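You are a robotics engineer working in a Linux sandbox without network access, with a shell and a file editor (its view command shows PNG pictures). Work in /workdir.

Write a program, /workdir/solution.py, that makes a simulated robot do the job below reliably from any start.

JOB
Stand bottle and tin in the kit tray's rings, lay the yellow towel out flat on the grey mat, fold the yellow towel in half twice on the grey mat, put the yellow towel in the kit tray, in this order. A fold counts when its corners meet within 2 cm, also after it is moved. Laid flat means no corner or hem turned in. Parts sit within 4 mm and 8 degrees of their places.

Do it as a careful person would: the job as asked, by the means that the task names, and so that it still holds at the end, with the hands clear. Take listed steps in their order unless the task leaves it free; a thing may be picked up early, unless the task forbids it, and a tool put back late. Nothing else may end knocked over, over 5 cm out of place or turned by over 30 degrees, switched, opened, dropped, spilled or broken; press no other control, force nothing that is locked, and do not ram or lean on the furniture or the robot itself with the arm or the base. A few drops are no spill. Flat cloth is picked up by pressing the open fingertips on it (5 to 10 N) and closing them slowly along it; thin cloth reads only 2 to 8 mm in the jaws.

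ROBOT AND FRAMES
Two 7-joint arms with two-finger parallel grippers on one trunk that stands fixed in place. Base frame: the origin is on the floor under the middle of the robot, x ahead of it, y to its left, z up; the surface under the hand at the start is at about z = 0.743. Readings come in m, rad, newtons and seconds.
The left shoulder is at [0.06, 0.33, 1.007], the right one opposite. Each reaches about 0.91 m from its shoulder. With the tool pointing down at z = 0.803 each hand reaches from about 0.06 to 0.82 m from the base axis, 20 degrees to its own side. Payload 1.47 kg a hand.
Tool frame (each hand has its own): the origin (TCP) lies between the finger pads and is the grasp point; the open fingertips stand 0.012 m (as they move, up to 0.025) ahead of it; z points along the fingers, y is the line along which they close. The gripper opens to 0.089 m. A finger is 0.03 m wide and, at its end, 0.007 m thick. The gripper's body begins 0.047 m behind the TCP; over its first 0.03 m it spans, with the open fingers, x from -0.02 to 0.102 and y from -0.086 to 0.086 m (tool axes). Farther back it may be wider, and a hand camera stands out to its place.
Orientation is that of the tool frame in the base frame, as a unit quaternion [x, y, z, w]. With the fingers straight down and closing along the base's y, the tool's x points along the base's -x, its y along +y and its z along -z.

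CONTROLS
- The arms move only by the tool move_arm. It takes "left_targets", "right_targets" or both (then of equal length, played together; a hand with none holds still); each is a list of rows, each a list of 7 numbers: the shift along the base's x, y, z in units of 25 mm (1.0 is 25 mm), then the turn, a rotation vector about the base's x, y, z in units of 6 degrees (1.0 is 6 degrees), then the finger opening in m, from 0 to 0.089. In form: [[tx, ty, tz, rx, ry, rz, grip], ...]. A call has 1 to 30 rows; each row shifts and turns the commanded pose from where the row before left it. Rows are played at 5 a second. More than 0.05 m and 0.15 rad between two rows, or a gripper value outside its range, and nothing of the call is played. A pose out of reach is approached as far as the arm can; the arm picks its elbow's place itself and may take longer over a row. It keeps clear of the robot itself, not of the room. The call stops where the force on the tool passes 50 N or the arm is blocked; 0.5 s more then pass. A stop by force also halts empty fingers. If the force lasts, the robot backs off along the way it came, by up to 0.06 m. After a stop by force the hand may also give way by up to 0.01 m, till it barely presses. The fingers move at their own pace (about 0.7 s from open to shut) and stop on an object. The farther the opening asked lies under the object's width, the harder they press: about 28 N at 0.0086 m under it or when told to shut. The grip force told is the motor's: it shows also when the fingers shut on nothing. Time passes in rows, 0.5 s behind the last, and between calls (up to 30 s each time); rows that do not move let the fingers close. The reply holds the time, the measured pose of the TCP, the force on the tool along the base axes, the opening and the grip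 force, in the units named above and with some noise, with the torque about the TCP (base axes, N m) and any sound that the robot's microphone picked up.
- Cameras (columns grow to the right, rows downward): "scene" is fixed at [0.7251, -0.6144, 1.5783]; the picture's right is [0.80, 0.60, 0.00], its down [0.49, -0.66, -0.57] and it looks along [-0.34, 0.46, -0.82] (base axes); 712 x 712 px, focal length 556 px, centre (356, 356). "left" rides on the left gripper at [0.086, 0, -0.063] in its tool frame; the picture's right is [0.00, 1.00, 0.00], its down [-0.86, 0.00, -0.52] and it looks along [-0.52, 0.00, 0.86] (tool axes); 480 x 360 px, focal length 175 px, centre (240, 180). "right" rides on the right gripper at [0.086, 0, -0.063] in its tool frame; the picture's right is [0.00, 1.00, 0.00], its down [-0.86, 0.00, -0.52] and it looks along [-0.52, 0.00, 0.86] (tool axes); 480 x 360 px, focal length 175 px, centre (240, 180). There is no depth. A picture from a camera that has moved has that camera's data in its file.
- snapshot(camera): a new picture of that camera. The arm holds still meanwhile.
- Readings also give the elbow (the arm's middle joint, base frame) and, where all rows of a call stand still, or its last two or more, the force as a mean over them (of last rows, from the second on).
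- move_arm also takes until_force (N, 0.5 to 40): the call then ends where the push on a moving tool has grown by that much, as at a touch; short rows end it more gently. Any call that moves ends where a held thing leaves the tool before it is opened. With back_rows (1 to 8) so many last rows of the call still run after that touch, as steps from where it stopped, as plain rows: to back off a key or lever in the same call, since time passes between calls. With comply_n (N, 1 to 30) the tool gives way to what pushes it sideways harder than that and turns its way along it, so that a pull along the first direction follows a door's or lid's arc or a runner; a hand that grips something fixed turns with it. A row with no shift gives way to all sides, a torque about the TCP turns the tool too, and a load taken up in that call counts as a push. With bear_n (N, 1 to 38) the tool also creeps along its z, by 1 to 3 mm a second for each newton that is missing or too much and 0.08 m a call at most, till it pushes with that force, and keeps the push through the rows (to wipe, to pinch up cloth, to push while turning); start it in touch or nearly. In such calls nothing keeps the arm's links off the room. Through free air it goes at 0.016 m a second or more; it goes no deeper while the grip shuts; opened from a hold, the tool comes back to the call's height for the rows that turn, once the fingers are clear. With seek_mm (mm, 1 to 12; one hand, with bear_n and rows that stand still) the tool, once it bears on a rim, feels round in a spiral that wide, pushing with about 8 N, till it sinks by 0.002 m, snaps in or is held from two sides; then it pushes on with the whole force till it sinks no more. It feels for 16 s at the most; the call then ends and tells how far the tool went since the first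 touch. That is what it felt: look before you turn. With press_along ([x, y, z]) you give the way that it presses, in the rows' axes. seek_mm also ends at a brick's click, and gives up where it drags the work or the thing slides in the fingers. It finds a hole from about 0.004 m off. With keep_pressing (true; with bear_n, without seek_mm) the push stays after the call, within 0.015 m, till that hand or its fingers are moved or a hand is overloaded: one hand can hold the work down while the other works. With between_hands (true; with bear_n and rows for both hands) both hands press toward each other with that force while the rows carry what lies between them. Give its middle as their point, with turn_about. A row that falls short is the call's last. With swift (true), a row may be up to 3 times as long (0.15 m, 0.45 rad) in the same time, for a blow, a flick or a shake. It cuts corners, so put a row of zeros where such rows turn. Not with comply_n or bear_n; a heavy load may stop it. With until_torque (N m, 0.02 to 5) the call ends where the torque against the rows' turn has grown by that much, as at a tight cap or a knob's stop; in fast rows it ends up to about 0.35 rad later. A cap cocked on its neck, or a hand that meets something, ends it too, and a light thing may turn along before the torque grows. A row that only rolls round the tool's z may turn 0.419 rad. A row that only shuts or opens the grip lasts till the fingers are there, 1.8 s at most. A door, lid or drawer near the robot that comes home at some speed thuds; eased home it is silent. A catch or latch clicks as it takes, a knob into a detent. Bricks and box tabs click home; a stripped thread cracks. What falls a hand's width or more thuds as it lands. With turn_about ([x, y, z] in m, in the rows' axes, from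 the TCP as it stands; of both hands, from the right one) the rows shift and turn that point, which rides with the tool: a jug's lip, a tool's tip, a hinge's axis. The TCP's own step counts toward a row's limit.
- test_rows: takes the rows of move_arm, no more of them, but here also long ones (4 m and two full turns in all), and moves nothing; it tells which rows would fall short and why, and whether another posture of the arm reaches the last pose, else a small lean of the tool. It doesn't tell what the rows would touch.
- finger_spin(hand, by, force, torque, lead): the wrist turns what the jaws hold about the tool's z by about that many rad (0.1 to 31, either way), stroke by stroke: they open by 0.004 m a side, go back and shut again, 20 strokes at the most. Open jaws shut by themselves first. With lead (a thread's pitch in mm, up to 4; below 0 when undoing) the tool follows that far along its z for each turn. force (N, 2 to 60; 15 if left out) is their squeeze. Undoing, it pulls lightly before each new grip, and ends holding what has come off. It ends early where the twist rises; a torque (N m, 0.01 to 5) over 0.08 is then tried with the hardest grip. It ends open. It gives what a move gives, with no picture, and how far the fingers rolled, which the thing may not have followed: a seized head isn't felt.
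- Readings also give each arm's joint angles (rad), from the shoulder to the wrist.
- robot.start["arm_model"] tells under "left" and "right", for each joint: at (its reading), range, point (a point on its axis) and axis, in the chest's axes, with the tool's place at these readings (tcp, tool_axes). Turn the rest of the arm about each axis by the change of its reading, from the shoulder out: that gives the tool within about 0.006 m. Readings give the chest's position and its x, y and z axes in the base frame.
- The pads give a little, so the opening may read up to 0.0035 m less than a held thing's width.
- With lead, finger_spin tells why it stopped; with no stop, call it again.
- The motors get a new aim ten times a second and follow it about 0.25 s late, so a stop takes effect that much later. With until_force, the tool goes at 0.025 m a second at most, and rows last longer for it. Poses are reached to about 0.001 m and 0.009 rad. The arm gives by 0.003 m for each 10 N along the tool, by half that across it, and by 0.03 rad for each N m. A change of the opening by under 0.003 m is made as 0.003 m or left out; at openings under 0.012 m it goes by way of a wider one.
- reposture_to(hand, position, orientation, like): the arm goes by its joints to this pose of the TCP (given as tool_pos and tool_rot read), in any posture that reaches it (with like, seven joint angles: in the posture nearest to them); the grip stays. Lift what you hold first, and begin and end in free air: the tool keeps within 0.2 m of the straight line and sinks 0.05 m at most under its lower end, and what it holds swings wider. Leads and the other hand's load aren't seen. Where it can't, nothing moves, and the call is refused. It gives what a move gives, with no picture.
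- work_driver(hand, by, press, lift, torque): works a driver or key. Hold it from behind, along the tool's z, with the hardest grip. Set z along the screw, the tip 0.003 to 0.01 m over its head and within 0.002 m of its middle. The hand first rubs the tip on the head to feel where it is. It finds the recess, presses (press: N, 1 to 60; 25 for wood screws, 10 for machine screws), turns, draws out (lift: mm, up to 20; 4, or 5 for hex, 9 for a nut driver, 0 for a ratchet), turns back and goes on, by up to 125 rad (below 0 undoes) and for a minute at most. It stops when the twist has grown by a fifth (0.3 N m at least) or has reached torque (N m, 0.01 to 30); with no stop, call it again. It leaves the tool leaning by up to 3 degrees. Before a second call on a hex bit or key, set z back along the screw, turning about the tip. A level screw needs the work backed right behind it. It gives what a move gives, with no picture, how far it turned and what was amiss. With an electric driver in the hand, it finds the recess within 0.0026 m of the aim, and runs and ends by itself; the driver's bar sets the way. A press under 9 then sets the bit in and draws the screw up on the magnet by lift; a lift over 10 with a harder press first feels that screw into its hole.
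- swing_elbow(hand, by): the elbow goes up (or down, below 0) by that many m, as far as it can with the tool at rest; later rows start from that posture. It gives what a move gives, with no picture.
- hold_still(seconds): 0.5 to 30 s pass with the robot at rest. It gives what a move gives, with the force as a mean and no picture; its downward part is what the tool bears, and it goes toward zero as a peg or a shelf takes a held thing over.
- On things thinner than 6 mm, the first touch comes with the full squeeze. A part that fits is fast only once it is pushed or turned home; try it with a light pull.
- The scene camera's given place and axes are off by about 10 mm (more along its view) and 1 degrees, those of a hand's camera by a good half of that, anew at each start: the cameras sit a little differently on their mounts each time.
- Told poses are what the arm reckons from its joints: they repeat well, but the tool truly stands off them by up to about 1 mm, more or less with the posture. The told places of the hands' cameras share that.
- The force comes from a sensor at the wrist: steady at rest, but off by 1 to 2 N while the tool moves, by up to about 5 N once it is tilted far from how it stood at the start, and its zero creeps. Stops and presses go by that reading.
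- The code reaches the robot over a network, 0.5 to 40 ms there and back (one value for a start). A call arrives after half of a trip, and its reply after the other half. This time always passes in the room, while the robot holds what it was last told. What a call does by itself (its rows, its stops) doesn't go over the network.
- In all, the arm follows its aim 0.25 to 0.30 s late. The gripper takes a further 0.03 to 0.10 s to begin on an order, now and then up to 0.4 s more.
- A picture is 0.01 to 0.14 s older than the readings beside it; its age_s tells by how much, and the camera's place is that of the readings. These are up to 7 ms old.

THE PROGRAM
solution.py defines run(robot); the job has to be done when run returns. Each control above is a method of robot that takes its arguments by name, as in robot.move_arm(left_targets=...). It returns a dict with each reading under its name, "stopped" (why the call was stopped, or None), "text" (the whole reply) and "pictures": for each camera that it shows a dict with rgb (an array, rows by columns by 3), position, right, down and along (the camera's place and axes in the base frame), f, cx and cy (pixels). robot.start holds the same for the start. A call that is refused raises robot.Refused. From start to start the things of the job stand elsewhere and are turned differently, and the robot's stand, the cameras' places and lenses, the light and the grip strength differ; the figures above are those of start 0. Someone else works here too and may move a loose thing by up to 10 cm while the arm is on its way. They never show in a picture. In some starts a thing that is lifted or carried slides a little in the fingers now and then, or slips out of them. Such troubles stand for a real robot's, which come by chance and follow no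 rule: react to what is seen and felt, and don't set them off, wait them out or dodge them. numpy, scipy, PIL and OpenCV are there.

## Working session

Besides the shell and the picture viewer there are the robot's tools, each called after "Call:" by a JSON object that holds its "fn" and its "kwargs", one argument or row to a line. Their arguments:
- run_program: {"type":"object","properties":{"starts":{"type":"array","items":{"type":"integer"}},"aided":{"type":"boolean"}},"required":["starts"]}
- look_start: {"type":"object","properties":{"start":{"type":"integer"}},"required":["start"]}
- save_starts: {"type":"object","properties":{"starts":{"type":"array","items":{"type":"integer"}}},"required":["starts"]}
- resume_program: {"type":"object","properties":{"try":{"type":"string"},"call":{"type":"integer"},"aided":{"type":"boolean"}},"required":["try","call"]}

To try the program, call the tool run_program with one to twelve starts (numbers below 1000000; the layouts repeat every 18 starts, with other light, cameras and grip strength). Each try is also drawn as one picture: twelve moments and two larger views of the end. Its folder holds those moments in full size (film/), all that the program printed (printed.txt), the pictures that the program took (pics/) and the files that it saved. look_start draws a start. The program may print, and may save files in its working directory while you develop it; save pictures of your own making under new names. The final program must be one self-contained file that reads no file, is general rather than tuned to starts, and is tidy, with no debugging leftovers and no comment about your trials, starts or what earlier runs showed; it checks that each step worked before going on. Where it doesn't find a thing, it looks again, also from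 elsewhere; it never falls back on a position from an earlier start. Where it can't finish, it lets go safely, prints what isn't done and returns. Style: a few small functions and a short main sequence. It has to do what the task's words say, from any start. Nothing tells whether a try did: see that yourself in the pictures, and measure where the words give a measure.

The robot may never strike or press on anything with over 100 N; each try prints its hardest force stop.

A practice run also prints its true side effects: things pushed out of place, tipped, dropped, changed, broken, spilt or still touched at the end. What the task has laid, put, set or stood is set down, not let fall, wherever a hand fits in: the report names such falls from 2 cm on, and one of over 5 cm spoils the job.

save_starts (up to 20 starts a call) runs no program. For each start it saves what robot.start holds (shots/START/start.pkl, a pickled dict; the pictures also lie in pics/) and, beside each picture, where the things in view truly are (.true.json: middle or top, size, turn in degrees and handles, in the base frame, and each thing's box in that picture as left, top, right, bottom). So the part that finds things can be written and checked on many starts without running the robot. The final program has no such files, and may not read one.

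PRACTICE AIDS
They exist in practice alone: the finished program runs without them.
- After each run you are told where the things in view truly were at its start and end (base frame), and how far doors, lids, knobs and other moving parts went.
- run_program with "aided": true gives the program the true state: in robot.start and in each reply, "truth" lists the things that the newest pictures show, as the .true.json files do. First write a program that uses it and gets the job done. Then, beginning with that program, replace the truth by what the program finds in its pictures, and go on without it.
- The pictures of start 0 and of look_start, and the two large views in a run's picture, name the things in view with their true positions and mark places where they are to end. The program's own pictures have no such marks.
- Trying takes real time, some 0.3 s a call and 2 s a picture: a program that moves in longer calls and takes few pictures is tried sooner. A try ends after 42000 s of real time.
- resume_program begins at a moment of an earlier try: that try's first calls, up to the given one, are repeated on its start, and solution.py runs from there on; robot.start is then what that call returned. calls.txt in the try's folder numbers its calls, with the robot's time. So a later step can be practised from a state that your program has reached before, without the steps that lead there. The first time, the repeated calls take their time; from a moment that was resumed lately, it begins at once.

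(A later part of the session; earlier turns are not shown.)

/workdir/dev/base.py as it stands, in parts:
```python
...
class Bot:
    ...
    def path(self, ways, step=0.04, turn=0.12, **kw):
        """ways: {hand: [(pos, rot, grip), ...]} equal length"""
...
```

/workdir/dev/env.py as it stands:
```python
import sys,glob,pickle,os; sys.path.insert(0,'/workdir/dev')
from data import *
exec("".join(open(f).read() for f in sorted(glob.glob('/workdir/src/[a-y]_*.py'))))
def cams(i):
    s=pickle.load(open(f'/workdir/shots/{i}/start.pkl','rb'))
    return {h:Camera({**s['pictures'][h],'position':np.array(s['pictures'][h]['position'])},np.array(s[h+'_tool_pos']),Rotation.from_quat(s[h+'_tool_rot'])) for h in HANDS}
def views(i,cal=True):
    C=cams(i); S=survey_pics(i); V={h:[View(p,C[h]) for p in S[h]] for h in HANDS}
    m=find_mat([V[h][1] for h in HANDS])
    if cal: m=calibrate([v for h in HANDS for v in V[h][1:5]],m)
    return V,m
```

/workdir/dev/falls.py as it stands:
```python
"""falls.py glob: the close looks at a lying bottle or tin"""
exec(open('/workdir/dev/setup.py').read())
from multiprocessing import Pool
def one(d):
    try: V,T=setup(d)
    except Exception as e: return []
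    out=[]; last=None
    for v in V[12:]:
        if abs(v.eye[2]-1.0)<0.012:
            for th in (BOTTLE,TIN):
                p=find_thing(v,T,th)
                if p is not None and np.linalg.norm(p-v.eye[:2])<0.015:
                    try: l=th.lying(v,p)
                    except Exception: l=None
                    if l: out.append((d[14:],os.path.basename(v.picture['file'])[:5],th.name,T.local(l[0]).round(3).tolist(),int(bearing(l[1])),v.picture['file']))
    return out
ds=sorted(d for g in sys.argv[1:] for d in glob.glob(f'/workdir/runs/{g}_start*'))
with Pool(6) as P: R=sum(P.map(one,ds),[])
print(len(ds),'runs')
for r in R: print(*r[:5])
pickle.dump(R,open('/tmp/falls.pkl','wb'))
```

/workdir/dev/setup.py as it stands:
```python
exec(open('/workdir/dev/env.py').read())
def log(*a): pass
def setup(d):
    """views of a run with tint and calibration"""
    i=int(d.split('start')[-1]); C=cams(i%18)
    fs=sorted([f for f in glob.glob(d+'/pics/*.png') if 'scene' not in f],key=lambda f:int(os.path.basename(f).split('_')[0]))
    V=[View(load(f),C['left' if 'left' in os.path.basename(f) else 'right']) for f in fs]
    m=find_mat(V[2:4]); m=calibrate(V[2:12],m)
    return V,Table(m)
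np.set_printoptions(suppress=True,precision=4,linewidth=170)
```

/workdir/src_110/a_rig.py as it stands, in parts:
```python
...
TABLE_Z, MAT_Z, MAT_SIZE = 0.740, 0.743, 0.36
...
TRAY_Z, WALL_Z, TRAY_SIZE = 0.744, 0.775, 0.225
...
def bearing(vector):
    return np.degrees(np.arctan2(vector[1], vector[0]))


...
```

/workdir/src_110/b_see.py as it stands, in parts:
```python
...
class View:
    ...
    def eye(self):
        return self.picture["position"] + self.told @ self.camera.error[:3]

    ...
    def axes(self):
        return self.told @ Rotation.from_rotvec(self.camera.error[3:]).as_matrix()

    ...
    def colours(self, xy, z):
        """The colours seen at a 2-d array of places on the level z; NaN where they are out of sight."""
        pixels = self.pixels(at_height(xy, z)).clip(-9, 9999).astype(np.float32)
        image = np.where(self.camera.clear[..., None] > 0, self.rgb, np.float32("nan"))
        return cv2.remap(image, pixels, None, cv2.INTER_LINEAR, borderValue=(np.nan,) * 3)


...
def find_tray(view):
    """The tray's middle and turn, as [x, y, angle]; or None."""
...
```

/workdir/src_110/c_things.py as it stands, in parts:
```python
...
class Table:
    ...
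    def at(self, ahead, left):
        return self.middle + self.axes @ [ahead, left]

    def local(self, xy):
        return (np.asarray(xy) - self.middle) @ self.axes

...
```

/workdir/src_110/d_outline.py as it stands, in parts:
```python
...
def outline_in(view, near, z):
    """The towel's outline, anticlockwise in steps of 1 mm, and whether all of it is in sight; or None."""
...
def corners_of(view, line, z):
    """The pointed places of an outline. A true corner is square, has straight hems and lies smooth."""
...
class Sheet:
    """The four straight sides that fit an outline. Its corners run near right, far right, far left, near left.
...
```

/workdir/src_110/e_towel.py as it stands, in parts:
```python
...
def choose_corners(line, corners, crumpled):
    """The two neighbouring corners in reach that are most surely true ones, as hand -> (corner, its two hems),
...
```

Call:
{"fn": "run_program", "kwargs": {
  "starts": [150,151,152,153,154,155,156,157,158,159,160,161]
}}

```text
start 150: the program ran to its end; ended at 941 s after 631 calls; force stops 0; side effects: none; picture: runs/110_start150/film.png
truly, at the start (base frame, m): polish bottle middle [0.773, 0.082, 0.801], turned -170.0 degrees; wax tin middle [0.69, 0.185, 0.76], turned 98.0 degrees; yellow towel middle [0.523, 0.149, 0.757], its own corners [[0.465, 0.263, 0.752], [0.515, 0.179, 0.741], [0.451, 0.023, 0.778], [0.638, 0.136, 0.741]], 32% lying open; grey mat top [0.595, -0.145, 0.743], turned -90.0 degrees; kit tray top [0.548, -0.463, 0.744], turned -90.0 degrees; kit tray middle [0.581, -0.463, 0.757], turned -90.0 degrees
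truly, at the end (base frame, m): polish bottle middle [0.689, -0.506, 0.805], turned -169.0 degrees; wax tin middle [0.685, -0.404, 0.764], turned 100.0 degrees; yellow towel middle [0.545, -0.462, 0.748], its own corners [[0.474, -0.391, 0.748], [0.476, -0.394, 0.745], [0.477, -0.391, 0.746], [0.478, -0.388, 0.746]], 26% lying open; grey mat top [0.595, -0.145, 0.743], turned -90.0 degrees; kit tray top [0.542, -0.463, 0.744], turned -89.0 degrees; kit tray middle [0.575, -0.462, 0.757], turned -89.0 degrees

start 151: the program ran to its end; ended at 485 s after 336 calls; force stops 0; side effects: none; picture: runs/110_start151/film.png
truly, at the start (base frame, m): polish bottle middle [0.749, 0.154, 0.801], turned 49.0 degrees; wax tin middle [0.687, 0.246, 0.76], turned 42.0 degrees; yellow towel middle [0.399, 0.289, 0.759], its own corners [[0.367, 0.412, 0.746], [0.408, 0.316, 0.741], [0.297, 0.175, 0.746], [0.462, 0.195, 0.741]], 28% lying open; grey mat top [0.495, 0.005, 0.743], turned -90.0 degrees; kit tray top [0.448, -0.313, 0.744], turned -90.0 degrees; kit tray middle [0.48, -0.313, 0.757], turned -90.0 degrees
truly, at the end (base frame, m): polish bottle middle [0.595, -0.358, 0.805], turned 49.0 degrees; wax tin middle [0.594, -0.257, 0.764], turned 43.0 degrees; yellow towel middle [0.441, -0.313, 0.748], its own corners [[0.361, -0.255, 0.749], [0.371, -0.247, 0.745], [0.368, -0.246, 0.746], [0.365, -0.245, 0.748]], 27% lying open; grey mat top [0.495, 0.005, 0.743], turned -90.0 degrees; kit tray top [0.448, -0.313, 0.744], turned -90.0 degrees; kit tray middle [0.481, -0.313, 0.757], turned -90.0 degrees

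start 152: the program ran to its end; ended at 432 s after 315 calls; force stops 0; side effects: none; picture: runs/110_start152/film.png
truly, at the start (base frame, m): polish bottle middle [0.78, 0.052, 0.801], turned -105.0 degrees; wax tin middle [0.73, 0.181, 0.76], turned 85.0 degrees; yellow towel middle [0.362, 0.205, 0.757], its own corners [[0.357, 0.321, 0.744], [0.374, 0.238, 0.741], [0.232, 0.171, 0.74], [0.422, 0.088, 0.746]], 30% lying open; grey mat top [0.445, -0.045, 0.743], turned -90.0 degrees; kit tray top [0.398, -0.363, 0.744], turned -90.0 degrees; kit tray middle [0.43, -0.363, 0.757], turned -90.0 degrees
truly, at the end (base frame, m): polish bottle middle [0.544, -0.408, 0.805], turned -105.0 degrees; wax tin middle [0.544, -0.307, 0.764], turned 84.0 degrees; yellow towel middle [0.398, -0.365, 0.748], its own corners [[0.329, -0.293, 0.746], [0.329, -0.293, 0.748], [0.329, -0.294, 0.75], [0.332, -0.297, 0.745]], 26% lying open; grey mat top [0.445, -0.045, 0.743], turned -90.0 degrees; kit tray top [0.398, -0.363, 0.744], turned -90.0 degrees; kit tray middle [0.431, -0.363, 0.757], turned -90.0 degrees

start 153: the program ran to its end; ended at 567 s after 408 calls; force stops 0; side effects: none; picture: runs/110_start153/film.png
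truly, at the start (base frame, m): polish bottle middle [0.6, 0.387, 0.801], turned -93.0 degrees; wax tin middle [0.655, 0.301, 0.76], turned -116.0 degrees; yellow towel middle [0.461, 0.377, 0.756], its own corners [[0.405, 0.49, 0.752], [0.448, 0.403, 0.741], [0.35, 0.267, 0.741], [0.557, 0.338, 0.742]], 34% lying open; grey mat top [0.495, 0.055, 0.743], turned -90.0 degrees; kit tray top [0.448, -0.263, 0.744], turned -90.0 degrees; kit tray middle [0.48, -0.263, 0.757], turned -90.0 degrees
truly, at the end (base frame, m): polish bottle middle [0.594, -0.309, 0.805], turned -101.0 degrees; wax tin middle [0.594, -0.209, 0.764], turned -117.0 degrees; yellow towel middle [0.447, -0.262, 0.748], its own corners [[0.379, -0.192, 0.749], [0.378, -0.195, 0.745], [0.376, -0.192, 0.747], [0.381, -0.19, 0.748]], 25% lying open; grey mat top [0.495, 0.055, 0.743], turned -90.0 degrees; kit tray top [0.448, -0.263, 0.744], turned -90.0 degrees; kit tray middle [0.481, -0.263, 0.757], turned -90.0 degrees

start 154: the program ran to its end; ended at 464 s after 324 calls; force stops 0; side effects: none; picture: runs/110_start154/film.png
truly, at the start (base frame, m): polish bottle middle [0.806, 0.182, 0.801], turned 40.0 degrees; wax tin middle [0.611, 0.387, 0.76], turned -168.0 degrees; yellow towel middle [0.473, 0.28, 0.757], its own corners [[0.391, 0.378, 0.746], [0.456, 0.329, 0.744], [0.424, 0.145, 0.777], [0.585, 0.224, 0.741]], 32% lying open; grey mat top [0.545, -0.045, 0.743], turned -90.0 degrees; kit tray top [0.498, -0.363, 0.744], turned -90.0 degrees; kit tray middle [0.531, -0.363, 0.757], turned -90.0 degrees
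truly, at the end (base frame, m): polish bottle middle [0.638, -0.407, 0.805], turned 41.0 degrees; wax tin middle [0.635, -0.306, 0.764], turned -169.0 degrees; yellow towel middle [0.492, -0.364, 0.748], its own corners [[0.422, -0.292, 0.749], [0.426, -0.296, 0.745], [0.424, -0.294, 0.746], [0.424, -0.293, 0.748]], 27% lying open; grey mat top [0.545, -0.045, 0.743], turned -90.0 degrees; kit tray top [0.492, -0.364, 0.744], turned -90.0 degrees; kit tray middle [0.524, -0.364, 0.757], turned -90.0 degrees

start 155: the program ran to its end; ended at 443 s after 327 calls; force stops 0; side effects: none; picture: runs/110_start155/film.png
truly, at the start (base frame, m): polish bottle middle [0.707, 0.098, 0.801], turned -65.0 degrees; wax tin middle [0.605, 0.293, 0.76], turned 21.0 degrees; yellow towel middle [0.345, 0.244, 0.758], its own corners [[0.263, 0.33, 0.745], [0.341, 0.281, 0.741], [0.25, 0.152, 0.761], [0.445, 0.175, 0.743]], 29% lying open; grey mat top [0.445, -0.045, 0.743], turned -90.0 degrees; kit tray top [0.398, -0.363, 0.744], turned -90.0 degrees; kit tray middle [0.43, -0.363, 0.757], turned -90.0 degrees
truly, at the end (base frame, m): polish bottle middle [0.545, -0.408, 0.805], turned -65.0 degrees; wax tin middle [0.543, -0.309, 0.764], turned 20.0 degrees; yellow towel middle [0.396, -0.366, 0.748], its own corners [[0.323, -0.296, 0.75], [0.328, -0.3, 0.745], [0.328, -0.297, 0.746], [0.324, -0.297, 0.748]], 27% lying open; grey mat top [0.445, -0.045, 0.743], turned -90.0 degrees; kit tray top [0.398, -0.363, 0.744], turned -90.0 degrees; kit tray middle [0.431, -0.363, 0.757], turned -90.0 degrees

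start 156: the program ran to its end; ended at 2285 s after 1293 calls; force stops 0; side effects: none; picture: runs/110_start156/film.png
truly, at the start (base frame, m): polish bottle middle [0.717, 0.183, 0.801], turned 164.0 degrees; wax tin middle [0.698, 0.354, 0.76], turned 144.0 degrees; yellow towel middle [0.529, 0.176, 0.76], its own corners [[0.486, 0.283, 0.741], [0.521, 0.201, 0.741], [0.41, 0.086, 0.744], [0.65, 0.162, 0.741]], 33% lying open; grey mat top [0.545, -0.095, 0.743], turned -90.0 degrees; kit tray top [0.498, -0.413, 0.744], turned -90.0 degrees; kit tray middle [0.531, -0.413, 0.757], turned -90.0 degrees
truly, at the end (base frame, m): polish bottle middle [0.653, -0.493, 0.805], turned 164.0 degrees; wax tin middle [0.653, -0.395, 0.764], turned 145.0 degrees; yellow towel middle [0.505, -0.451, 0.748], its own corners [[0.435, -0.385, 0.753], [0.439, -0.382, 0.745], [0.437, -0.382, 0.746], [0.438, -0.378, 0.754]], 25% lying open; grey mat top [0.545, -0.095, 0.743], turned -90.0 degrees; kit tray top [0.507, -0.45, 0.744], turned -90.0 degrees; kit tray middle [0.54, -0.45, 0.757], turned -90.0 degrees

start 157: the program ran to its end; ended at 565 s after 377 calls; force stops 0; side effects: none; picture: runs/110_start157/film.png
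truly, at the start (base frame, m): polish bottle middle [0.902, 0.147, 0.801], turned -110.0 degrees; wax tin middle [0.752, 0.169, 0.76], turned -151.0 degrees; yellow towel middle [0.511, 0.231, 0.756], its own corners [[0.504, 0.349, 0.789], [0.527, 0.265, 0.741], [0.372, 0.21, 0.732], [0.567, 0.102, 0.742]], 33% lying open; grey mat top [0.595, -0.095, 0.743], turned -90.0 degrees; kit tray top [0.548, -0.413, 0.744], turned -90.0 degrees; kit tray middle [0.581, -0.413, 0.757], turned -90.0 degrees
truly, at the end (base frame, m): polish bottle middle [0.695, -0.458, 0.805], turned -111.0 degrees; wax tin middle [0.695, -0.359, 0.764], turned -145.0 degrees; yellow towel middle [0.547, -0.414, 0.748], its own corners [[0.477, -0.343, 0.747], [0.478, -0.344, 0.748], [0.477, -0.342, 0.75], [0.48, -0.347, 0.745]], 26% lying open; grey mat top [0.595, -0.095, 0.743], turned -90.0 degrees; kit tray top [0.549, -0.413, 0.744], turned -90.0 degrees; kit tray middle [0.581, -0.413, 0.757], turned -90.0 degrees

start 158: the program ran to its end; ended at 444 s after 326 calls; force stops 0; side effects: none; picture: runs/110_start158/film.png
truly, at the start (base frame, m): polish bottle middle [0.532, 0.326, 0.801], turned -108.0 degrees; wax tin middle [0.679, 0.166, 0.76], turned -47.0 degrees; yellow towel middle [0.368, 0.257, 0.757], its own corners [[0.331, 0.376, 0.743], [0.381, 0.284, 0.741], [0.254, 0.172, 0.741], [0.443, 0.156, 0.741]], 29% lying open; grey mat top [0.445, -0.095, 0.743], turned -90.0 degrees; kit tray top [0.398, -0.413, 0.744], turned -90.0 degrees; kit tray middle [0.431, -0.413, 0.757], turned -90.0 degrees
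truly, at the end (base frame, m): polish bottle middle [0.545, -0.457, 0.805], turned -107.0 degrees; wax tin middle [0.544, -0.357, 0.764], turned -52.0 degrees; yellow towel middle [0.399, -0.415, 0.748], its own corners [[0.33, -0.342, 0.749], [0.333, -0.348, 0.745], [0.333, -0.342, 0.746], [0.33, -0.342, 0.748]], 27% lying open; grey mat top [0.445, -0.095, 0.743], turned -90.0 degrees; kit tray top [0.398, -0.413, 0.744], turned -90.0 degrees; kit tray middle [0.431, -0.413, 0.757], turned -90.0 degrees

start 159: the program ran to its end; ended at 452 s after 338 calls; force stops 0; side effects: none; picture: runs/110_start159/film.png
truly, at the start (base frame, m): polish bottle middle [0.575, 0.135, 0.801], turned -19.0 degrees; wax tin middle [0.62, 0.282, 0.76], turned -37.0 degrees; yellow towel middle [0.358, 0.142, 0.757], its own corners [[0.362, 0.266, 0.748], [0.37, 0.173, 0.741], [0.221, 0.093, 0.747], [0.45, 0.086, 0.741]], 31% lying open; grey mat top [0.445, -0.145, 0.743], turned -90.0 degrees; kit tray top [0.398, -0.463, 0.744], turned -90.0 degrees; kit tray middle [0.431, -0.463, 0.757], turned -90.0 degrees
truly, at the end (base frame, m): polish bottle middle [0.54, -0.502, 0.805], turned -18.0 degrees; wax tin middle [0.538, -0.403, 0.764], turned -33.0 degrees; yellow towel middle [0.395, -0.463, 0.748], its own corners [[0.325, -0.39, 0.749], [0.327, -0.397, 0.745], [0.326, -0.393, 0.746], [0.327, -0.391, 0.748]], 27% lying open; grey mat top [0.445, -0.145, 0.743], turned -90.0 degrees; kit tray top [0.394, -0.46, 0.744], turned -89.0 degrees; kit tray middle [0.427, -0.46, 0.757], turned -89.0 degrees

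start 160: the program ran to its end; ended at 1061 s after 673 calls; force stops 0; side effects: none; picture: runs/110_start160/film.png
truly, at the start (base frame, m): polish bottle middle [0.725, 0.194, 0.801], turned -85.0 degrees; wax tin middle [0.66, 0.272, 0.76], turned -86.0 degrees; yellow towel middle [0.373, 0.253, 0.757], its own corners [[0.332, 0.378, 0.752], [0.376, 0.296, 0.741], [0.257, 0.159, 0.758], [0.469, 0.232, 0.742]], 33% lying open; grey mat top [0.445, -0.045, 0.743], turned -90.0 degrees; kit tray top [0.398, -0.363, 0.744], turned -90.0 degrees; kit tray middle [0.431, -0.363, 0.757], turned -90.0 degrees
truly, at the end (base frame, m): polish bottle middle [0.537, -0.404, 0.805], turned -79.0 degrees; wax tin middle [0.539, -0.306, 0.764], turned -79.0 degrees; yellow towel middle [0.392, -0.362, 0.748], its own corners [[0.322, -0.291, 0.749], [0.325, -0.293, 0.745], [0.323, -0.29, 0.746], [0.324, -0.289, 0.748]], 26% lying open; grey mat top [0.445, -0.045, 0.743], turned -90.0 degrees; kit tray top [0.393, -0.361, 0.744], turned -90.0 degrees; kit tray middle [0.426, -0.36, 0.757], turned -90.0 degrees

start 161: the program ran to its end; ended at 477 s after 354 calls; force stops 0; side effects: none; picture: runs/110_start161/film.png
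truly, at the start (base frame, m): polish bottle middle [0.719, 0.126, 0.801], turned 88.0 degrees; wax tin middle [0.582, 0.261, 0.76], turned -32.0 degrees; yellow towel middle [0.407, 0.225, 0.756], its own corners [[0.384, 0.348, 0.741], [0.406, 0.247, 0.741], [0.276, 0.139, 0.734], [0.525, 0.157, 0.742]], 37% lying open; grey mat top [0.495, -0.095, 0.743], turned -90.0 degrees; kit tray top [0.448, -0.413, 0.744], turned -90.0 degrees; kit tray middle [0.481, -0.413, 0.757], turned -90.0 degrees
truly, at the end (base frame, m): polish bottle middle [0.595, -0.458, 0.805], turned 87.0 degrees; wax tin middle [0.593, -0.359, 0.764], turned 11.0 degrees; yellow towel middle [0.449, -0.414, 0.748], its own corners [[0.377, -0.343, 0.749], [0.383, -0.347, 0.745], [0.382, -0.344, 0.746], [0.379, -0.343, 0.748]], 26% lying open; grey mat top [0.495, -0.095, 0.743], turned -90.0 degrees; kit tray top [0.448, -0.413, 0.744], turned -90.0 degrees; kit tray middle [0.481, -0.413, 0.757], turned -90.0 degrees
```

```bash
cd /workdir; cmp solution.py sol_110.py && echo same; cat runs/110_start*/printed.txt; cat dev/flats.py; cat dev/early.py; cat dev/seen.py; timeout 400 python3 dev/falls.py 110
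```

```text
same
"""flats.py run starts: corners of the last accepted flat towel of each start, and measures of all top views"""
import sys
exec(open('/workdir/dev/setup.py').read())
ims=[]
for s in sys.argv[2].split(','):
    d=f'/workdir/runs/{sys.argv[1]}_start{s}'; V,T=setup(d); seq=[]
    for v in V[12:]:
        if v.eye[2]>1.03 and abs(v.axes[2,2]+np.cos(np.radians(16.2)))<0.01:
            z=MAT_Z+(0.001 if v.eye[2]>1.1 else 0.004)
            line,whole=outline_in(v,v.eye[:2],z)
            if line is None or not whole: continue
            try: seq.append((v,Sheet(line)))
            except Exception as e: pass
    flat=[(v,sh) for v,sh in seq if sh.sides.min()>TOWEL-.009 and sh.flaw<.012][-1]
    after=[x for x in seq[[i for i,x in enumerate(seq) if x[0] is flat[0]][0]:]]
    print(s,' | '.join(f"{os.path.basename(v.picture['file'])[:3]} {(sh.sides*1000).round().astype(int)} f{sh.flaw*1000:.0f}"+(f" b{(sh.blunt*1000).astype(int)} m{np.abs(T.local(sh.corners)).max()*1000:.0f}" if i==0 else '') for i,(v,sh) in enumerate(after)))
    v,sh=flat
    for k in range(4):
        pl=Plan(sh.corners[k]+0.015*unit(sh.middle-sh.corners[k]),0.07,0.07/150*.9999)
        im=np.nan_to_num(v.colours(pl.xy,MAT_Z))[::-1,::-1].clip(0,255).astype(np.uint8).copy()
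        cv2.putText(im,f'{s} {k} b{int(sh.blunt[k]*1000)}',(3,12),0,0.4,(255,0,255)); ims.append(im)
sheet(ims,12)
"""early.py run_start cols width: the program's pictures between the survey and the first look at the towel"""
import sys,glob,os,cv2,numpy as np
fs=sorted([f for f in glob.glob(f'/workdir/runs/{sys.argv[1]}/pics/*.png') if 'scene' not in f],key=lambda f:int(os.path.basename(f).split('_')[0]))
fs=[f for f in fs[12:] if int(os.path.basename(f).split('_')[0])<int(sys.argv[4])]
cols,w=int(sys.argv[2]),int(sys.argv[3]); ims=[]
for f in fs:
    im=cv2.resize(cv2.imread(f),(w,w*3//4),interpolation=cv2.INTER_AREA); cv2.putText(im,os.path.basename(f)[:5],(3,12),0,.45,(255,0,255)); ims.append(im)
while len(ims)%cols: ims.append(ims[0]*0)
cv2.imwrite('/tmp/a.png',np.vstack([np.hstack(ims[i:i+cols]) for i in range(0,len(ims),cols)]))
"""seen.py run_start[,..] cols width [slice]: top views of the towel (plan-rectified) at each look from high up after the survey"""
import sys
exec(open('/workdir/dev/setup.py').read())
ims=[]; cols,w=int(sys.argv[2]),int(sys.argv[3]); sl=eval('slice(%s)'%(sys.argv[4] if len(sys.argv)>4 else 'None'))
for r in sys.argv[1].split(','):
    d=glob.glob(f'/workdir/runs/{r}')[0]; V,T=setup(d); out=[]
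    for v in V[12:]:
        if v.eye[2]>1.03 and abs(v.axes[2,2]+np.cos(np.radians(16.2)))<0.01:
            line,whole=outline_in(v,v.eye[:2],MAT_Z)
            if line is None: continue
            c=(line.min(0)+line.max(0))/2; pl=Plan(c,0.38,0.38/w*0.9999)
            im=np.nan_to_num(v.colours(pl.xy,MAT_Z))[::-1,::-1].clip(0,255).astype(np.uint8).copy()
            cv2.putText(im,r.replace('start','')+' '+os.path.basename(v.picture['file'])[:5],(3,12),0,0.4,(255,0,255)); out.append(im)
    ims+=out[sl]
sheet(ims,cols)
12 runs
```

```bash
cd /workdir; timeout 500 python3 dev/flats.py 110 150,151,152,153,154,155,156,157,158,159,160,161; cp /tmp/a.png /tmp/flats110.png; timeout 300 python3 dev/seen.py 110_start156 10 190; cp /tmp/a.png /tmp/seen156.png
```

```text
150 620 [296 299 300 299] f4 b[20 19 19 20] m158 | 639 [299 151 298 151] f6 | 667 [151 145 153 154] f6 | 683 [155 150 153 153] f5
151 315 [297 301 298 297] f4 b[20 19 18 19] m160 | 334 [300 143 298 153] f9 | 361 [152 148 153 152] f7 | 378 [153 147 155 159] f8
152 288 [301 293 291 301] f7 b[21 17 20 21] m162 | 308 [300 149 296 149] f8 | 337 [152 146 152 151] f6 | 354 [152 149 153 154] f5
153 388 [299 299 295 294] f10 b[19 19 19 20] m157 | 408 [299 147 297 150] f6 | 436 [149 146 154 157] f6
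154 298 [296 298 300 298] f6 b[20 18 20 19] m160 | 318 [298 150 298 150] f5 | 347 [151 149 154 149] f3 | 364 [153 150 154 151] f3
155 300 [293 297 299 297] f5 b[21 19 20 18] m158 | 320 [299 150 298 150] f4 | 348 [151 148 152 148] f8 | 365 [156 150 153 153] f6
156 130 [297 299 297 299] f6 b[23 22 20 20] m159 | 132 [297 149 296 150] f7 | 134 [149 149 153 149] f4 | 136 [153 150 153 152] f5
157 356 [297 299 300 298] f5 b[21 18 21 19] m160 | 375 [299 146 296 150] f6 | 404 [152 146 153 150] f6 | 421 [154 151 154 149] f6
158 301 [292 298 297 299] f4 b[20 21 20 19] m159 | 320 [297 147 297 151] f5 | 348 [150 148 153 151] f5 | 365 [157 152 153 151] f7
159 312 [295 295 299 297] f5 b[19 19 19 19] m160 | 331 [299 149 299 149] f4 | 360 [153 150 153 150] f6 | 377 [155 153 153 150] f5
160 666 [302 297 294 298] f5 b[21 18 18 21] m167 | 684 [301 149 298 149] f5 | 712 [152 150 153 147] f5 | 729 [154 152 152 150] f5
161 329 [296 298 299 295] f4 b[20 19 17 19] m160 | 348 [299 148 299 148] f5 | 377 [155 147 151 149] f4 | 394 [154 147 153 154] f4
```

View /tmp/flats110.png

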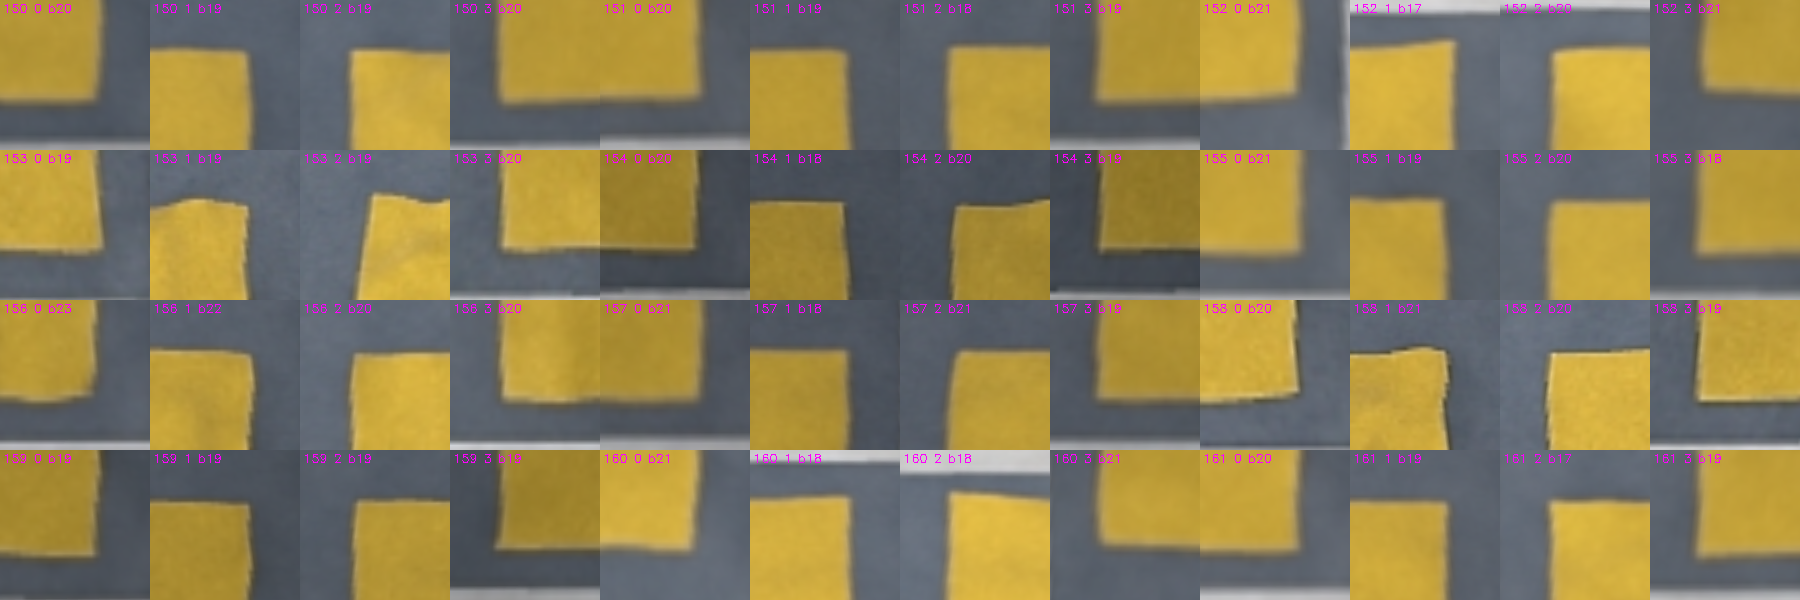

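View /tmp/seen156.png

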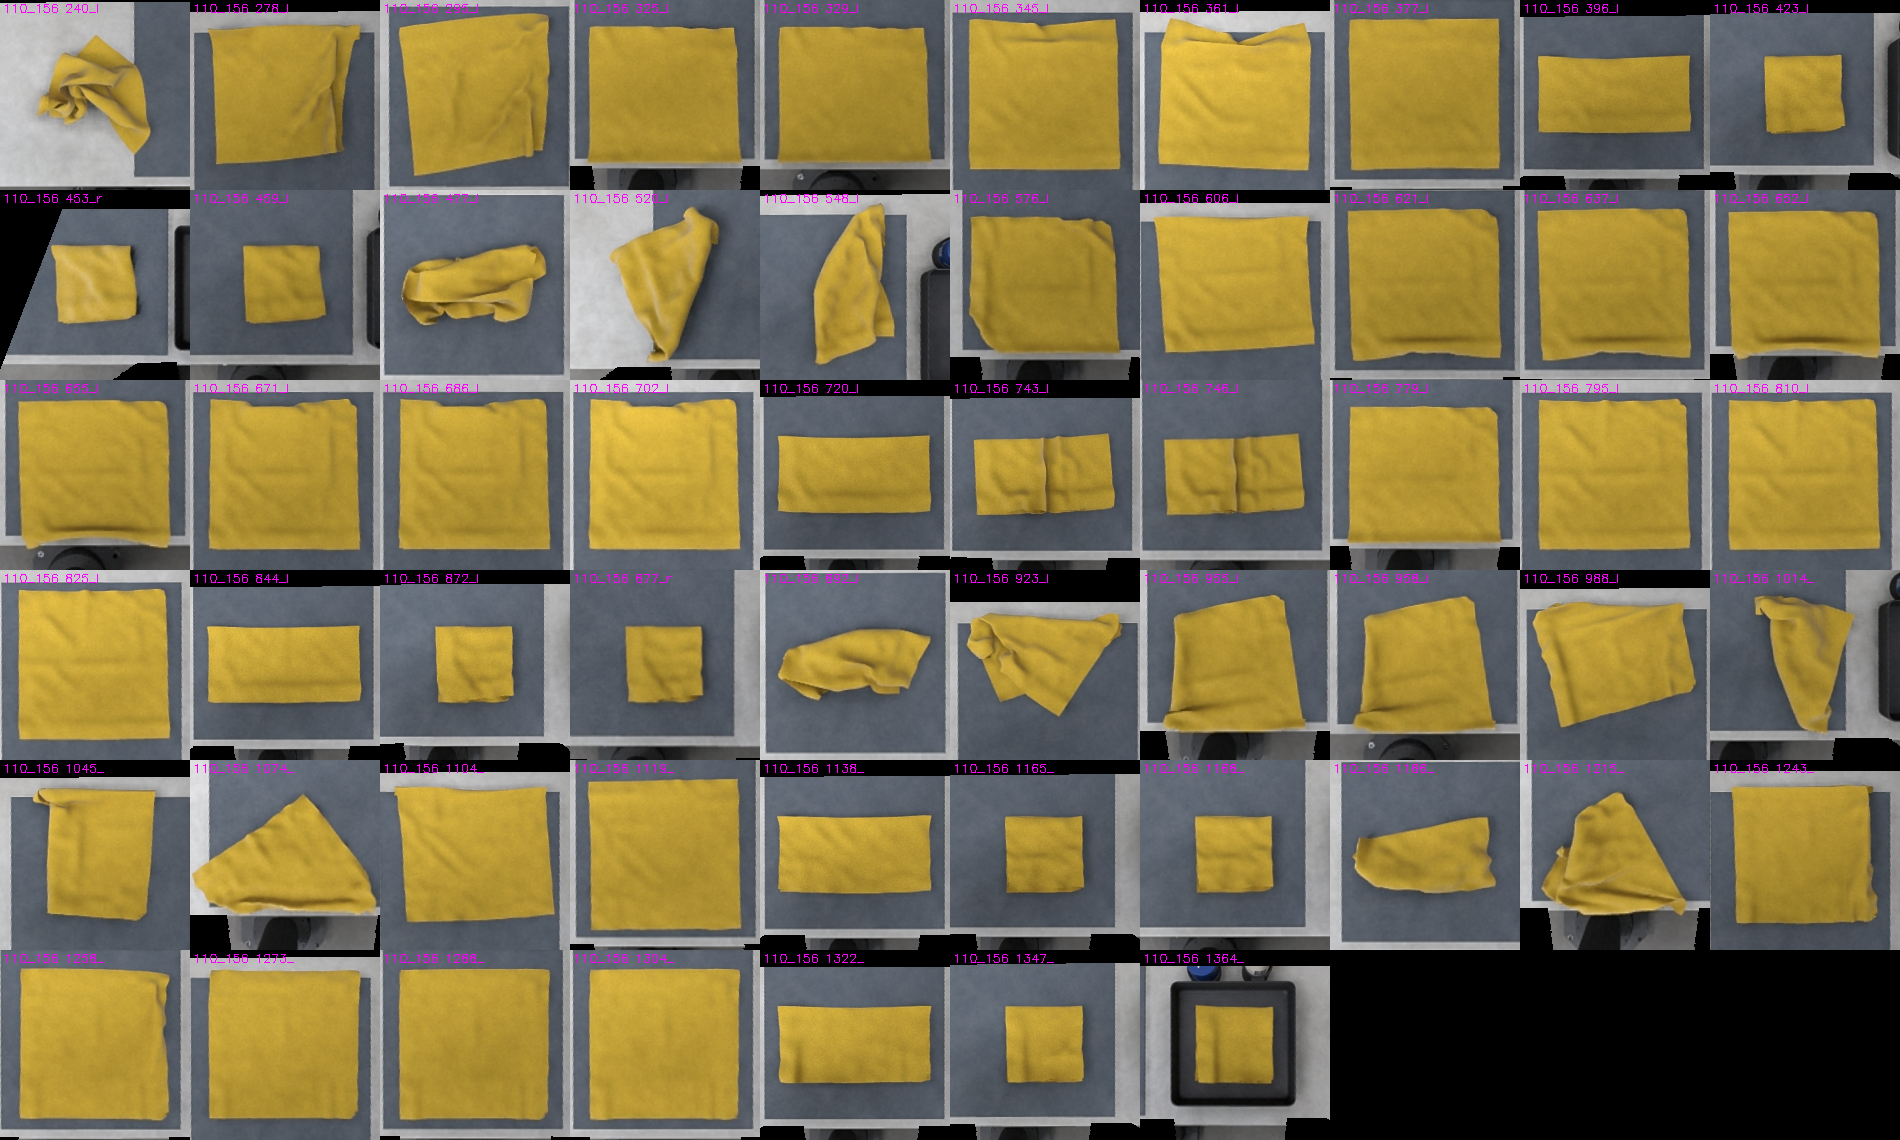

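View /workdir/runs/110_start156/film.png

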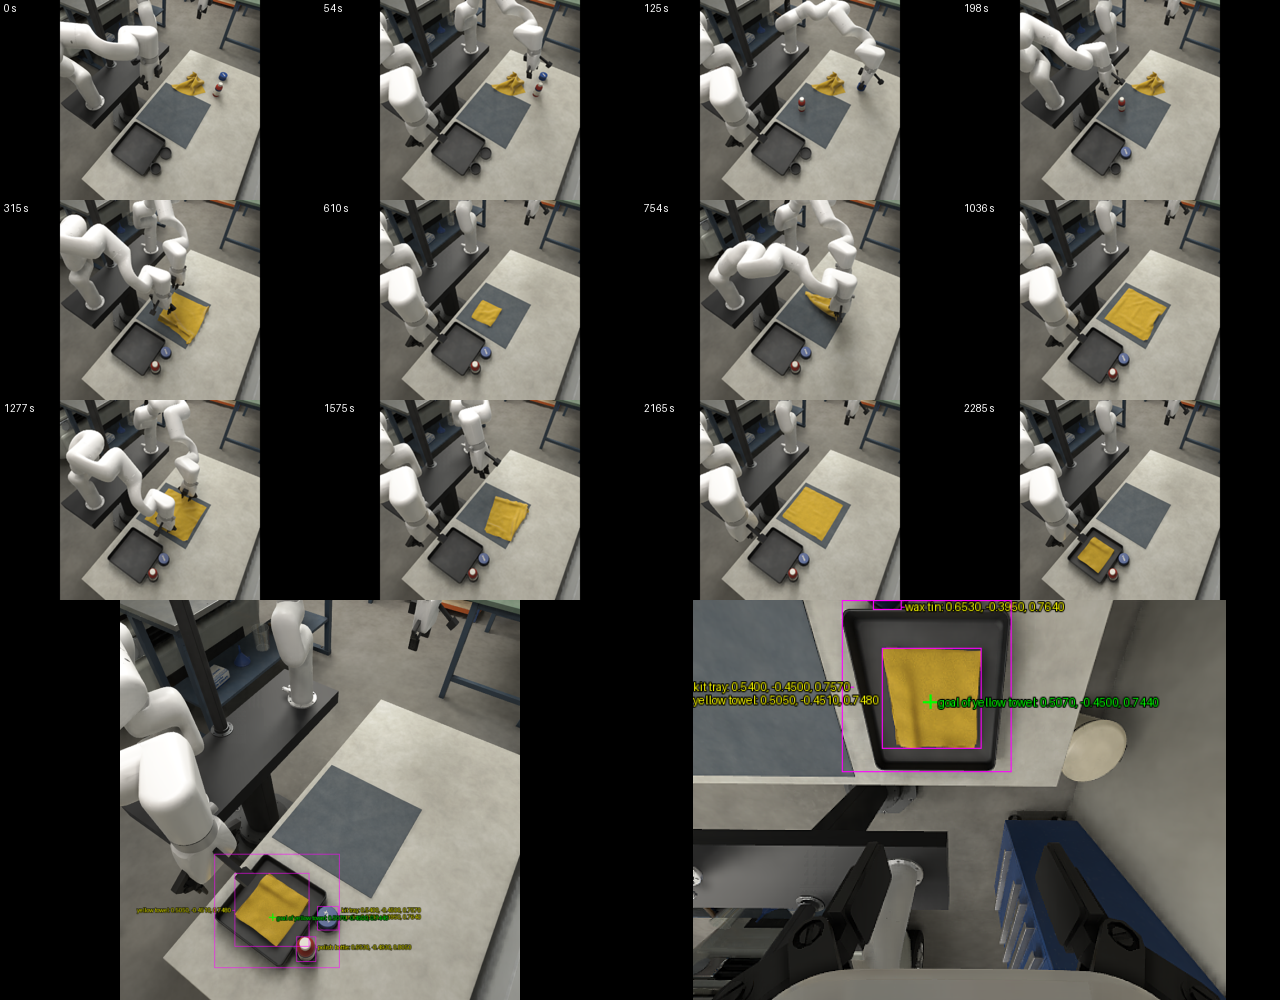

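```bash
cd /workdir; cat dev/setup.py; cat > dev/z1.py <<'E'
import sys
exec(open('/workdir/dev/setup.py').read())
d='/workdir/runs/'+sys.argv[1]; V,T=setup(d)
V=sorted(V[12:],key=lambda v:int(os.path.basename(v.picture['file']).split('_')[0]))
for v in V:
    n=os.path.basename(v.picture['file'])[:-4]
    if v.eye[2]>1.03:
        t=find_tray(v); out=''
        if abs(v.axes[2,2]+np.cos(np.radians(16.2)))<0.01:
            z=MAT_Z+(0.001 if v.eye[2]>1.1 else 0.004)
            line,whole=outline_in(v,v.eye[:2],z)
            if line is not None and whole:
                try:
                    sh=Sheet(line); out=f"{(sh.sides*1000).round().astype(int)} f{sh.flaw*1000:.0f} b{(sh.blunt*1000).astype(int)} mid {T.local(sh.middle).round(3)}"
                except Exception: pass
        print(n, None if t is None else t.round(3), out)
E
timeout 560 python3 dev/z1.py 110_start156
```

```text
exec(open('/workdir/dev/env.py').read())
def log(*a): pass
def setup(d):
    """views of a run with tint and calibration"""
    i=int(d.split('start')[-1]); C=cams(i%18)
    fs=sorted([f for f in glob.glob(d+'/pics/*.png') if 'scene' not in f],key=lambda f:int(os.path.basename(f).split('_')[0]))
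    V=[View(load(f),C['left' if 'left' in os.path.basename(f) else 'right']) for f in fs]
    m=find_mat(V[2:4]); m=calibrate(V[2:12],m)
    return V,Table(m)
np.set_printoptions(suppress=True,precision=4,linewidth=170)
042_left None 
084_right None 
091_right [ 0.499 -0.415  0.   ] 
097_left None 
137_right None 
173_right None 
180_right [ 0.499 -0.414  0.   ] 
183_right [ 0.499 -0.414  0.   ] 
186_right None 
228_right None 
234_right [ 0.499 -0.414  0.   ] 
240_left None [264 192 162 139] f60 b[27 55 22 36] mid [0.002 0.238]
278_left None [242 259 286 278] f13 b[23 19 15 19] mid [0.059 0.008]
295_left None [263 284 305 302] f17 b[21 23 22 20] mid [0.011 0.004]
325_left None [299 268 293 272] f6 b[18 21 20 18] mid [-0.051  0.003]
329_left None [300 267 292 271] f5 b[19 20 21 17] mid [-0.05   0.003]
345_left None [300 299 295 286] f12 b[21 19 19 21] mid [ 0.013 -0.001]
361_left None [301 271 296 278] f24 b[21 22 22 20] mid [0.047 0.   ]
377_left None [294 299 300 297] f5 b[20 20 19 20] mid [-0.009  0.001]
396_left None [297 151 297 144] f8 b[25 19 21 21] mid [-0.032 -0.   ]
423_left None [150 147 154 153] f7 b[24 18 18 23] mid [-0.038 -0.039]
428_right [ 0.498 -0.415  0.   ] 
453_right [ 0.499 -0.415  0.   ] [160 143 150 154] f10 b[22 16 17 21] mid [-0.036 -0.04 ]
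459_left None [161 145 148 157] f8 b[24 22 18 24] mid [-0.037 -0.04 ]
477_left None [220 152 312 114] f28 b[52 42 60 60] mid [-0.003  0.006]
520_left None [119 252 256 279] f49 b[37 71 28 37] mid [-0.035  0.142]
548_left None [165 340 206 231] f69 b[22 20 53 21] mid [ 0.041 -0.067]
576_left None [295 263 284 272] f37 b[19 31 19 49] mid [-0.05   0.019]
606_left None [297 252 299 275] f7 b[19 16 17 20] mid [ 0.056 -0.007]
621_left None [295 291 301 289] f18 b[21 38 18 21] mid [-0.004  0.001]
637_left None [295 291 301 290] f12 b[20 29 18 20] mid [-0.004  0.001]
652_left None [295 277 301 277] f15 b[24 30 17 29] mid [-0.05   0.002]
655_left None [296 279 300 273] f22 b[20 31 18 23] mid [-0.048  0.003]
671_left None [299 292 291 292] f8 b[19 38 18 20] mid [ 0.012 -0.001]
686_left None [300 295 290 289] f10 b[21 30 18 21] mid [ 0.011 -0.001]
702_left None [299 293 291 293] f8 b[20 27 17 20] mid [ 0.012 -0.001]
720_left None [300 149 296 149] f6 b[25 20 18 19] mid [-0.032 -0.001]
743_left None [273 146 267 149] f7 b[28 22 19 19] mid [-0.03  -0.003]
746_left None [275 147 269 151] f8 b[27 23 20 20] mid [-0.029 -0.002]
779_left None [299 268 295 270] f11 b[17 34 18 17] mid [-0.05  -0.002]
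795_left None [300 298 293 295] f11 b[21 38 19 20] mid [ 0.015 -0.002]
810_left None [300 298 293 295] f6 b[20 27 18 21] mid [ 0.015 -0.003]
825_left None [301 298 293 296] f5 b[20 27 19 22] mid [ 0.015 -0.002]
844_left None [301 149 296 149] f7 b[30 20 17 22] mid [-0.031 -0.002]
872_left None [148 147 153 151] f11 b[30 19 19 19] mid [-0.036 -0.041]
877_right None [148 148 153 151] f11 b[30 21 18 19] mid [-0.035 -0.041]
892_left None [274 152 314 102] f53 b[45 19 35 23] mid [0.003 0.005]
923_left None [147 183 325 183] f34 b[31 34 25 30] mid [0.111 0.021]
955_left None [269 277 215 235] f14 b[18 34 26 22] mid [-0.069  0.009]
958_left None [268 277 214 232] f13 b[18 34 24 22] mid [-0.068  0.008]
988_left None [280 167 304 257] f28 b[32 18 35 20] mid [0.086 0.001]
1014_left None [243 313 207 124] f65 b[24 19 21 35] mid [-0.026 -0.082]
1045_left None [199 260 212 250] f30 b[36 18 32 21] mid [0.067 0.004]
1074_left None [150 297 380 343] f98 b[32 21 32 22] mid [-0.126  0.012]
1104_left None [295 252 293 272] f8 b[19 17 19 21] mid [ 0.055 -0.012]
1119_left None [297 300 297 294] f4 b[21 19 19 20] mid [-0.015  0.002]
1138_left None [302 151 294 150] f8 b[22 18 17 26] mid [-0.033  0.001]
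1165_left None [152 147 153 150] f10 b[26 18 19 17] mid [-0.035 -0.038]
1168_left None [152 147 153 153] f9 b[26 18 21 20] mid [-0.034 -0.037]
1186_left None [218 150 300 119] f32 b[20 21 39 36] mid [-0.016  0.013]
1215_left None [170 306 262 141] f37 b[32 27 31 69] mid [-0.118  0.02 ]
1243_left None [268 272 272 271] f12 b[31 18 18 23] mid [ 0.054 -0.004]
1258_left None [298 297 283 299] f13 b[34 23 19 21] mid [-0.009 -0.004]
1273_left None [296 293 300 293] f9 b[32 22 21 21] mid [ 0.046 -0.005]
1288_left None [296 298 299 298] f9 b[34 21 21 20] mid [-0.009 -0.001]
1304_left None [297 299 297 299] f6 b[23 22 20 20] mid [-0.009 -0.001]
1322_left None [297 149 296 150] f7 b[22 18 19 27] mid [-0.032 -0.   ]
1347_left None [149 149 153 149] f4 b[23 19 19 20] mid [-0.035 -0.038]
1352_right [ 0.508 -0.452  0.   ] 
1364_right [ 0.508 -0.452  0.   ] [153 150 153 152] f5 b[25 18 18 23] mid [-0.038 -0.359]
```

```bash
cd /workdir; cat > dev/z2.py <<'E'
import sys
exec(open('/workdir/dev/setup.py').read())
d='/workdir/runs/'+sys.argv[1]; V,T=setup(d)
V=sorted(V[12:],key=lambda v:int(os.path.basename(v.picture['file']).split('_')[0]))
ims=[]
for v in V:
    n=int(os.path.basename(v.picture['file']).split('_')[0])
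    if int(sys.argv[2])<=n<=int(sys.argv[3]) and v.eye[2]>1.03:
        ys=np.arange(-0.17,-0.30,-0.001); xy=np.array([[T.at(a,y) for y in ys] for a in np.linspace(-0.1,0.0,11)])
        c=np.nanmedian(v.colours(xy,WALL_Z).mean(-1),0)
        k=np.flatnonzero((c<0.45*np.nanmax(c))&(np.arange(len(c))>np.nanargmax(c)))
        print(n, round(ys[k[0]],3) if len(k) else None, end=' | ')
E
timeout 560 python3 dev/z2.py 110_start156 230 1370 2>/dev/null
```

```text
234 -0.208 | 240 None | 278 -0.192 | 295 -0.192 | 325 -0.192 | 329 -0.194 | 345 -0.192 | 361 -0.192 | 377 -0.192 | 396 -0.188 | 423 -0.188 | 428 -0.208 | 453 -0.208 | 459 -0.195 | 477 -0.192 | 520 -0.192 | 548 -0.192 | 576 -0.226 | 606 -0.227 | 621 -0.226 | 637 -0.226 | 652 -0.227 | 655 -0.228 | 671 -0.226 | 686 -0.227 | 702 -0.226 | 720 -0.222 | 743 -0.222 | 746 -0.226 | 779 -0.226 | 795 -0.226 | 810 -0.227 | 825 -0.227 | 844 -0.222 | 872 -0.222 | 877 -0.23 | 892 -0.227 | 923 -0.226 | 955 -0.226 | 958 -0.228 | 988 -0.226 | 1014 -0.226 | 1045 -0.227 | 1074 -0.226 | 1104 -0.227 | 1119 -0.226 | 1138 -0.221 | 1165 -0.221 | 1168 -0.229 | 1186 -0.227 | 1215 -0.226 | 1243 -0.226 | 1258 -0.226 | 1273 -0.226 | 1288 -0.226 | 1304 -0.226 | 1322 -0.221 | 1347 -0.222 | 1352 -0.245 | 1364 -0.245 | 
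```

```bash
cd /workdir; ls runs/110_start156/pics | awk -F_ '$1>=540 && $1<=580' | tr '\n' ' '; grep -n "" runs/110_start156/calls.txt | sed -n 510,560p | cut -d: -f2 | tr '\n' ';'; cat > dev/z3.py <<'E'
import sys
exec(open('/workdir/dev/setup.py').read())
d='/workdir/runs/110_start156'; V,T=setup(d)
by={int(os.path.basename(v.picture['file']).split('_')[0]):v for v in V}
v=by[548]; line,_=outline_in(v,v.eye[:2],MAT_Z+.001); cs=corners_of(v,line,MAT_Z)
for c in cs: print(T.local(c.xy).round(3), round(c.doubt,1), [int(bearing(a)) for a in c.arms])
for cr in (1,-1):
    ch,f=choose_corners(line,cs,cr); print(cr,f,{h:(T.local(x[0]).round(3),int(bearing(x[1])),int(bearing(x[2]))) for h,x in ch.items()})
ims=[]
for n in sorted(by):
    if 548<=n<=576:
        print(n, by[n].picture['file'][-12:], T.local(by[n].eye[:2]), by[n].eye[2]); ims.append(cv2.imread(by[n].picture['file']))
cv2.imwrite('/tmp/a.png',np.hstack(ims))
E
python3 dev/z3.py
```

```text
548_left.json 548_left.png 560_left.json 560_left.png 576_left.json 576_left.png 510 804.6 s move_arm;511 807.2 s move_arm;512 810.0 s move_arm;513 812.3 s move_arm;514 813.1 s move_arm;515 813.9 s move_arm;516 819.5 s move_arm;517 821.9 s move_arm;518 822.9 s move_arm;519 826.3 s reposture_to;520 827.6 s move_arm;521 830.3 s reposture_to;522 831.7 s move_arm;523 831.7 s snapshot;524 834.1 s reposture_to;525 834.9 s move_arm;526 837.6 s reposture_to;527 839.2 s move_arm;528 840.6 s move_arm;529 842.7 s move_arm;530 844.1 s move_arm;531 851.5 s move_arm;532 853.1 s move_arm;533 854.1 s move_arm;534 854.1 s snapshot;535 855.6 s move_arm;536 857.7 s move_arm;537 859.1 s move_arm;538 866.3 s move_arm;539 869.0 s move_arm;540 870.8 s move_arm;541 871.6 s move_arm;542 872.4 s move_arm;543 873.2 s move_arm;544 878.9 s move_arm;545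 881.1 s move_arm;546 882.1 s move_arm;547 884.2 s reposture_to;548 885.6 s move_arm;549 887.6 s reposture_to;550 888.9 s move_arm;551 889.0 s snapshot;552 891.5 s reposture_to;553 892.9 s move_arm;554 896.1 s reposture_to;555 897.5 s move_arm;556 898.7 s move_arm;557 900.1 s move_arm;558 901.5 s move_arm;559 904.5 s move_arm;560 905.7 s move_arm;[-0.06  -0.153] 2.9 [3, 89]
[ 0.199 -0.128] 3.3 [104, -170]
[-0.117 -0.002] 2.8 [-68, -7]
1 -1 {'left': (array([-0.117, -0.002]), -68, -7), 'right': (array([-0.06 , -0.153]), 89, 3)}
-1 1 {'right': (array([ 0.199, -0.128]), 104, -170), 'left': (array([-0.117, -0.002]), -7, -68)}
548 548_left.png [-0.0179 -0.0044] 1.1570246744984813
560 560_left.png [-0.0916 -0.079 ] 0.9601059269448915
576 576_left.png [-0.0182 -0.0041] 1.1565121755517498
```

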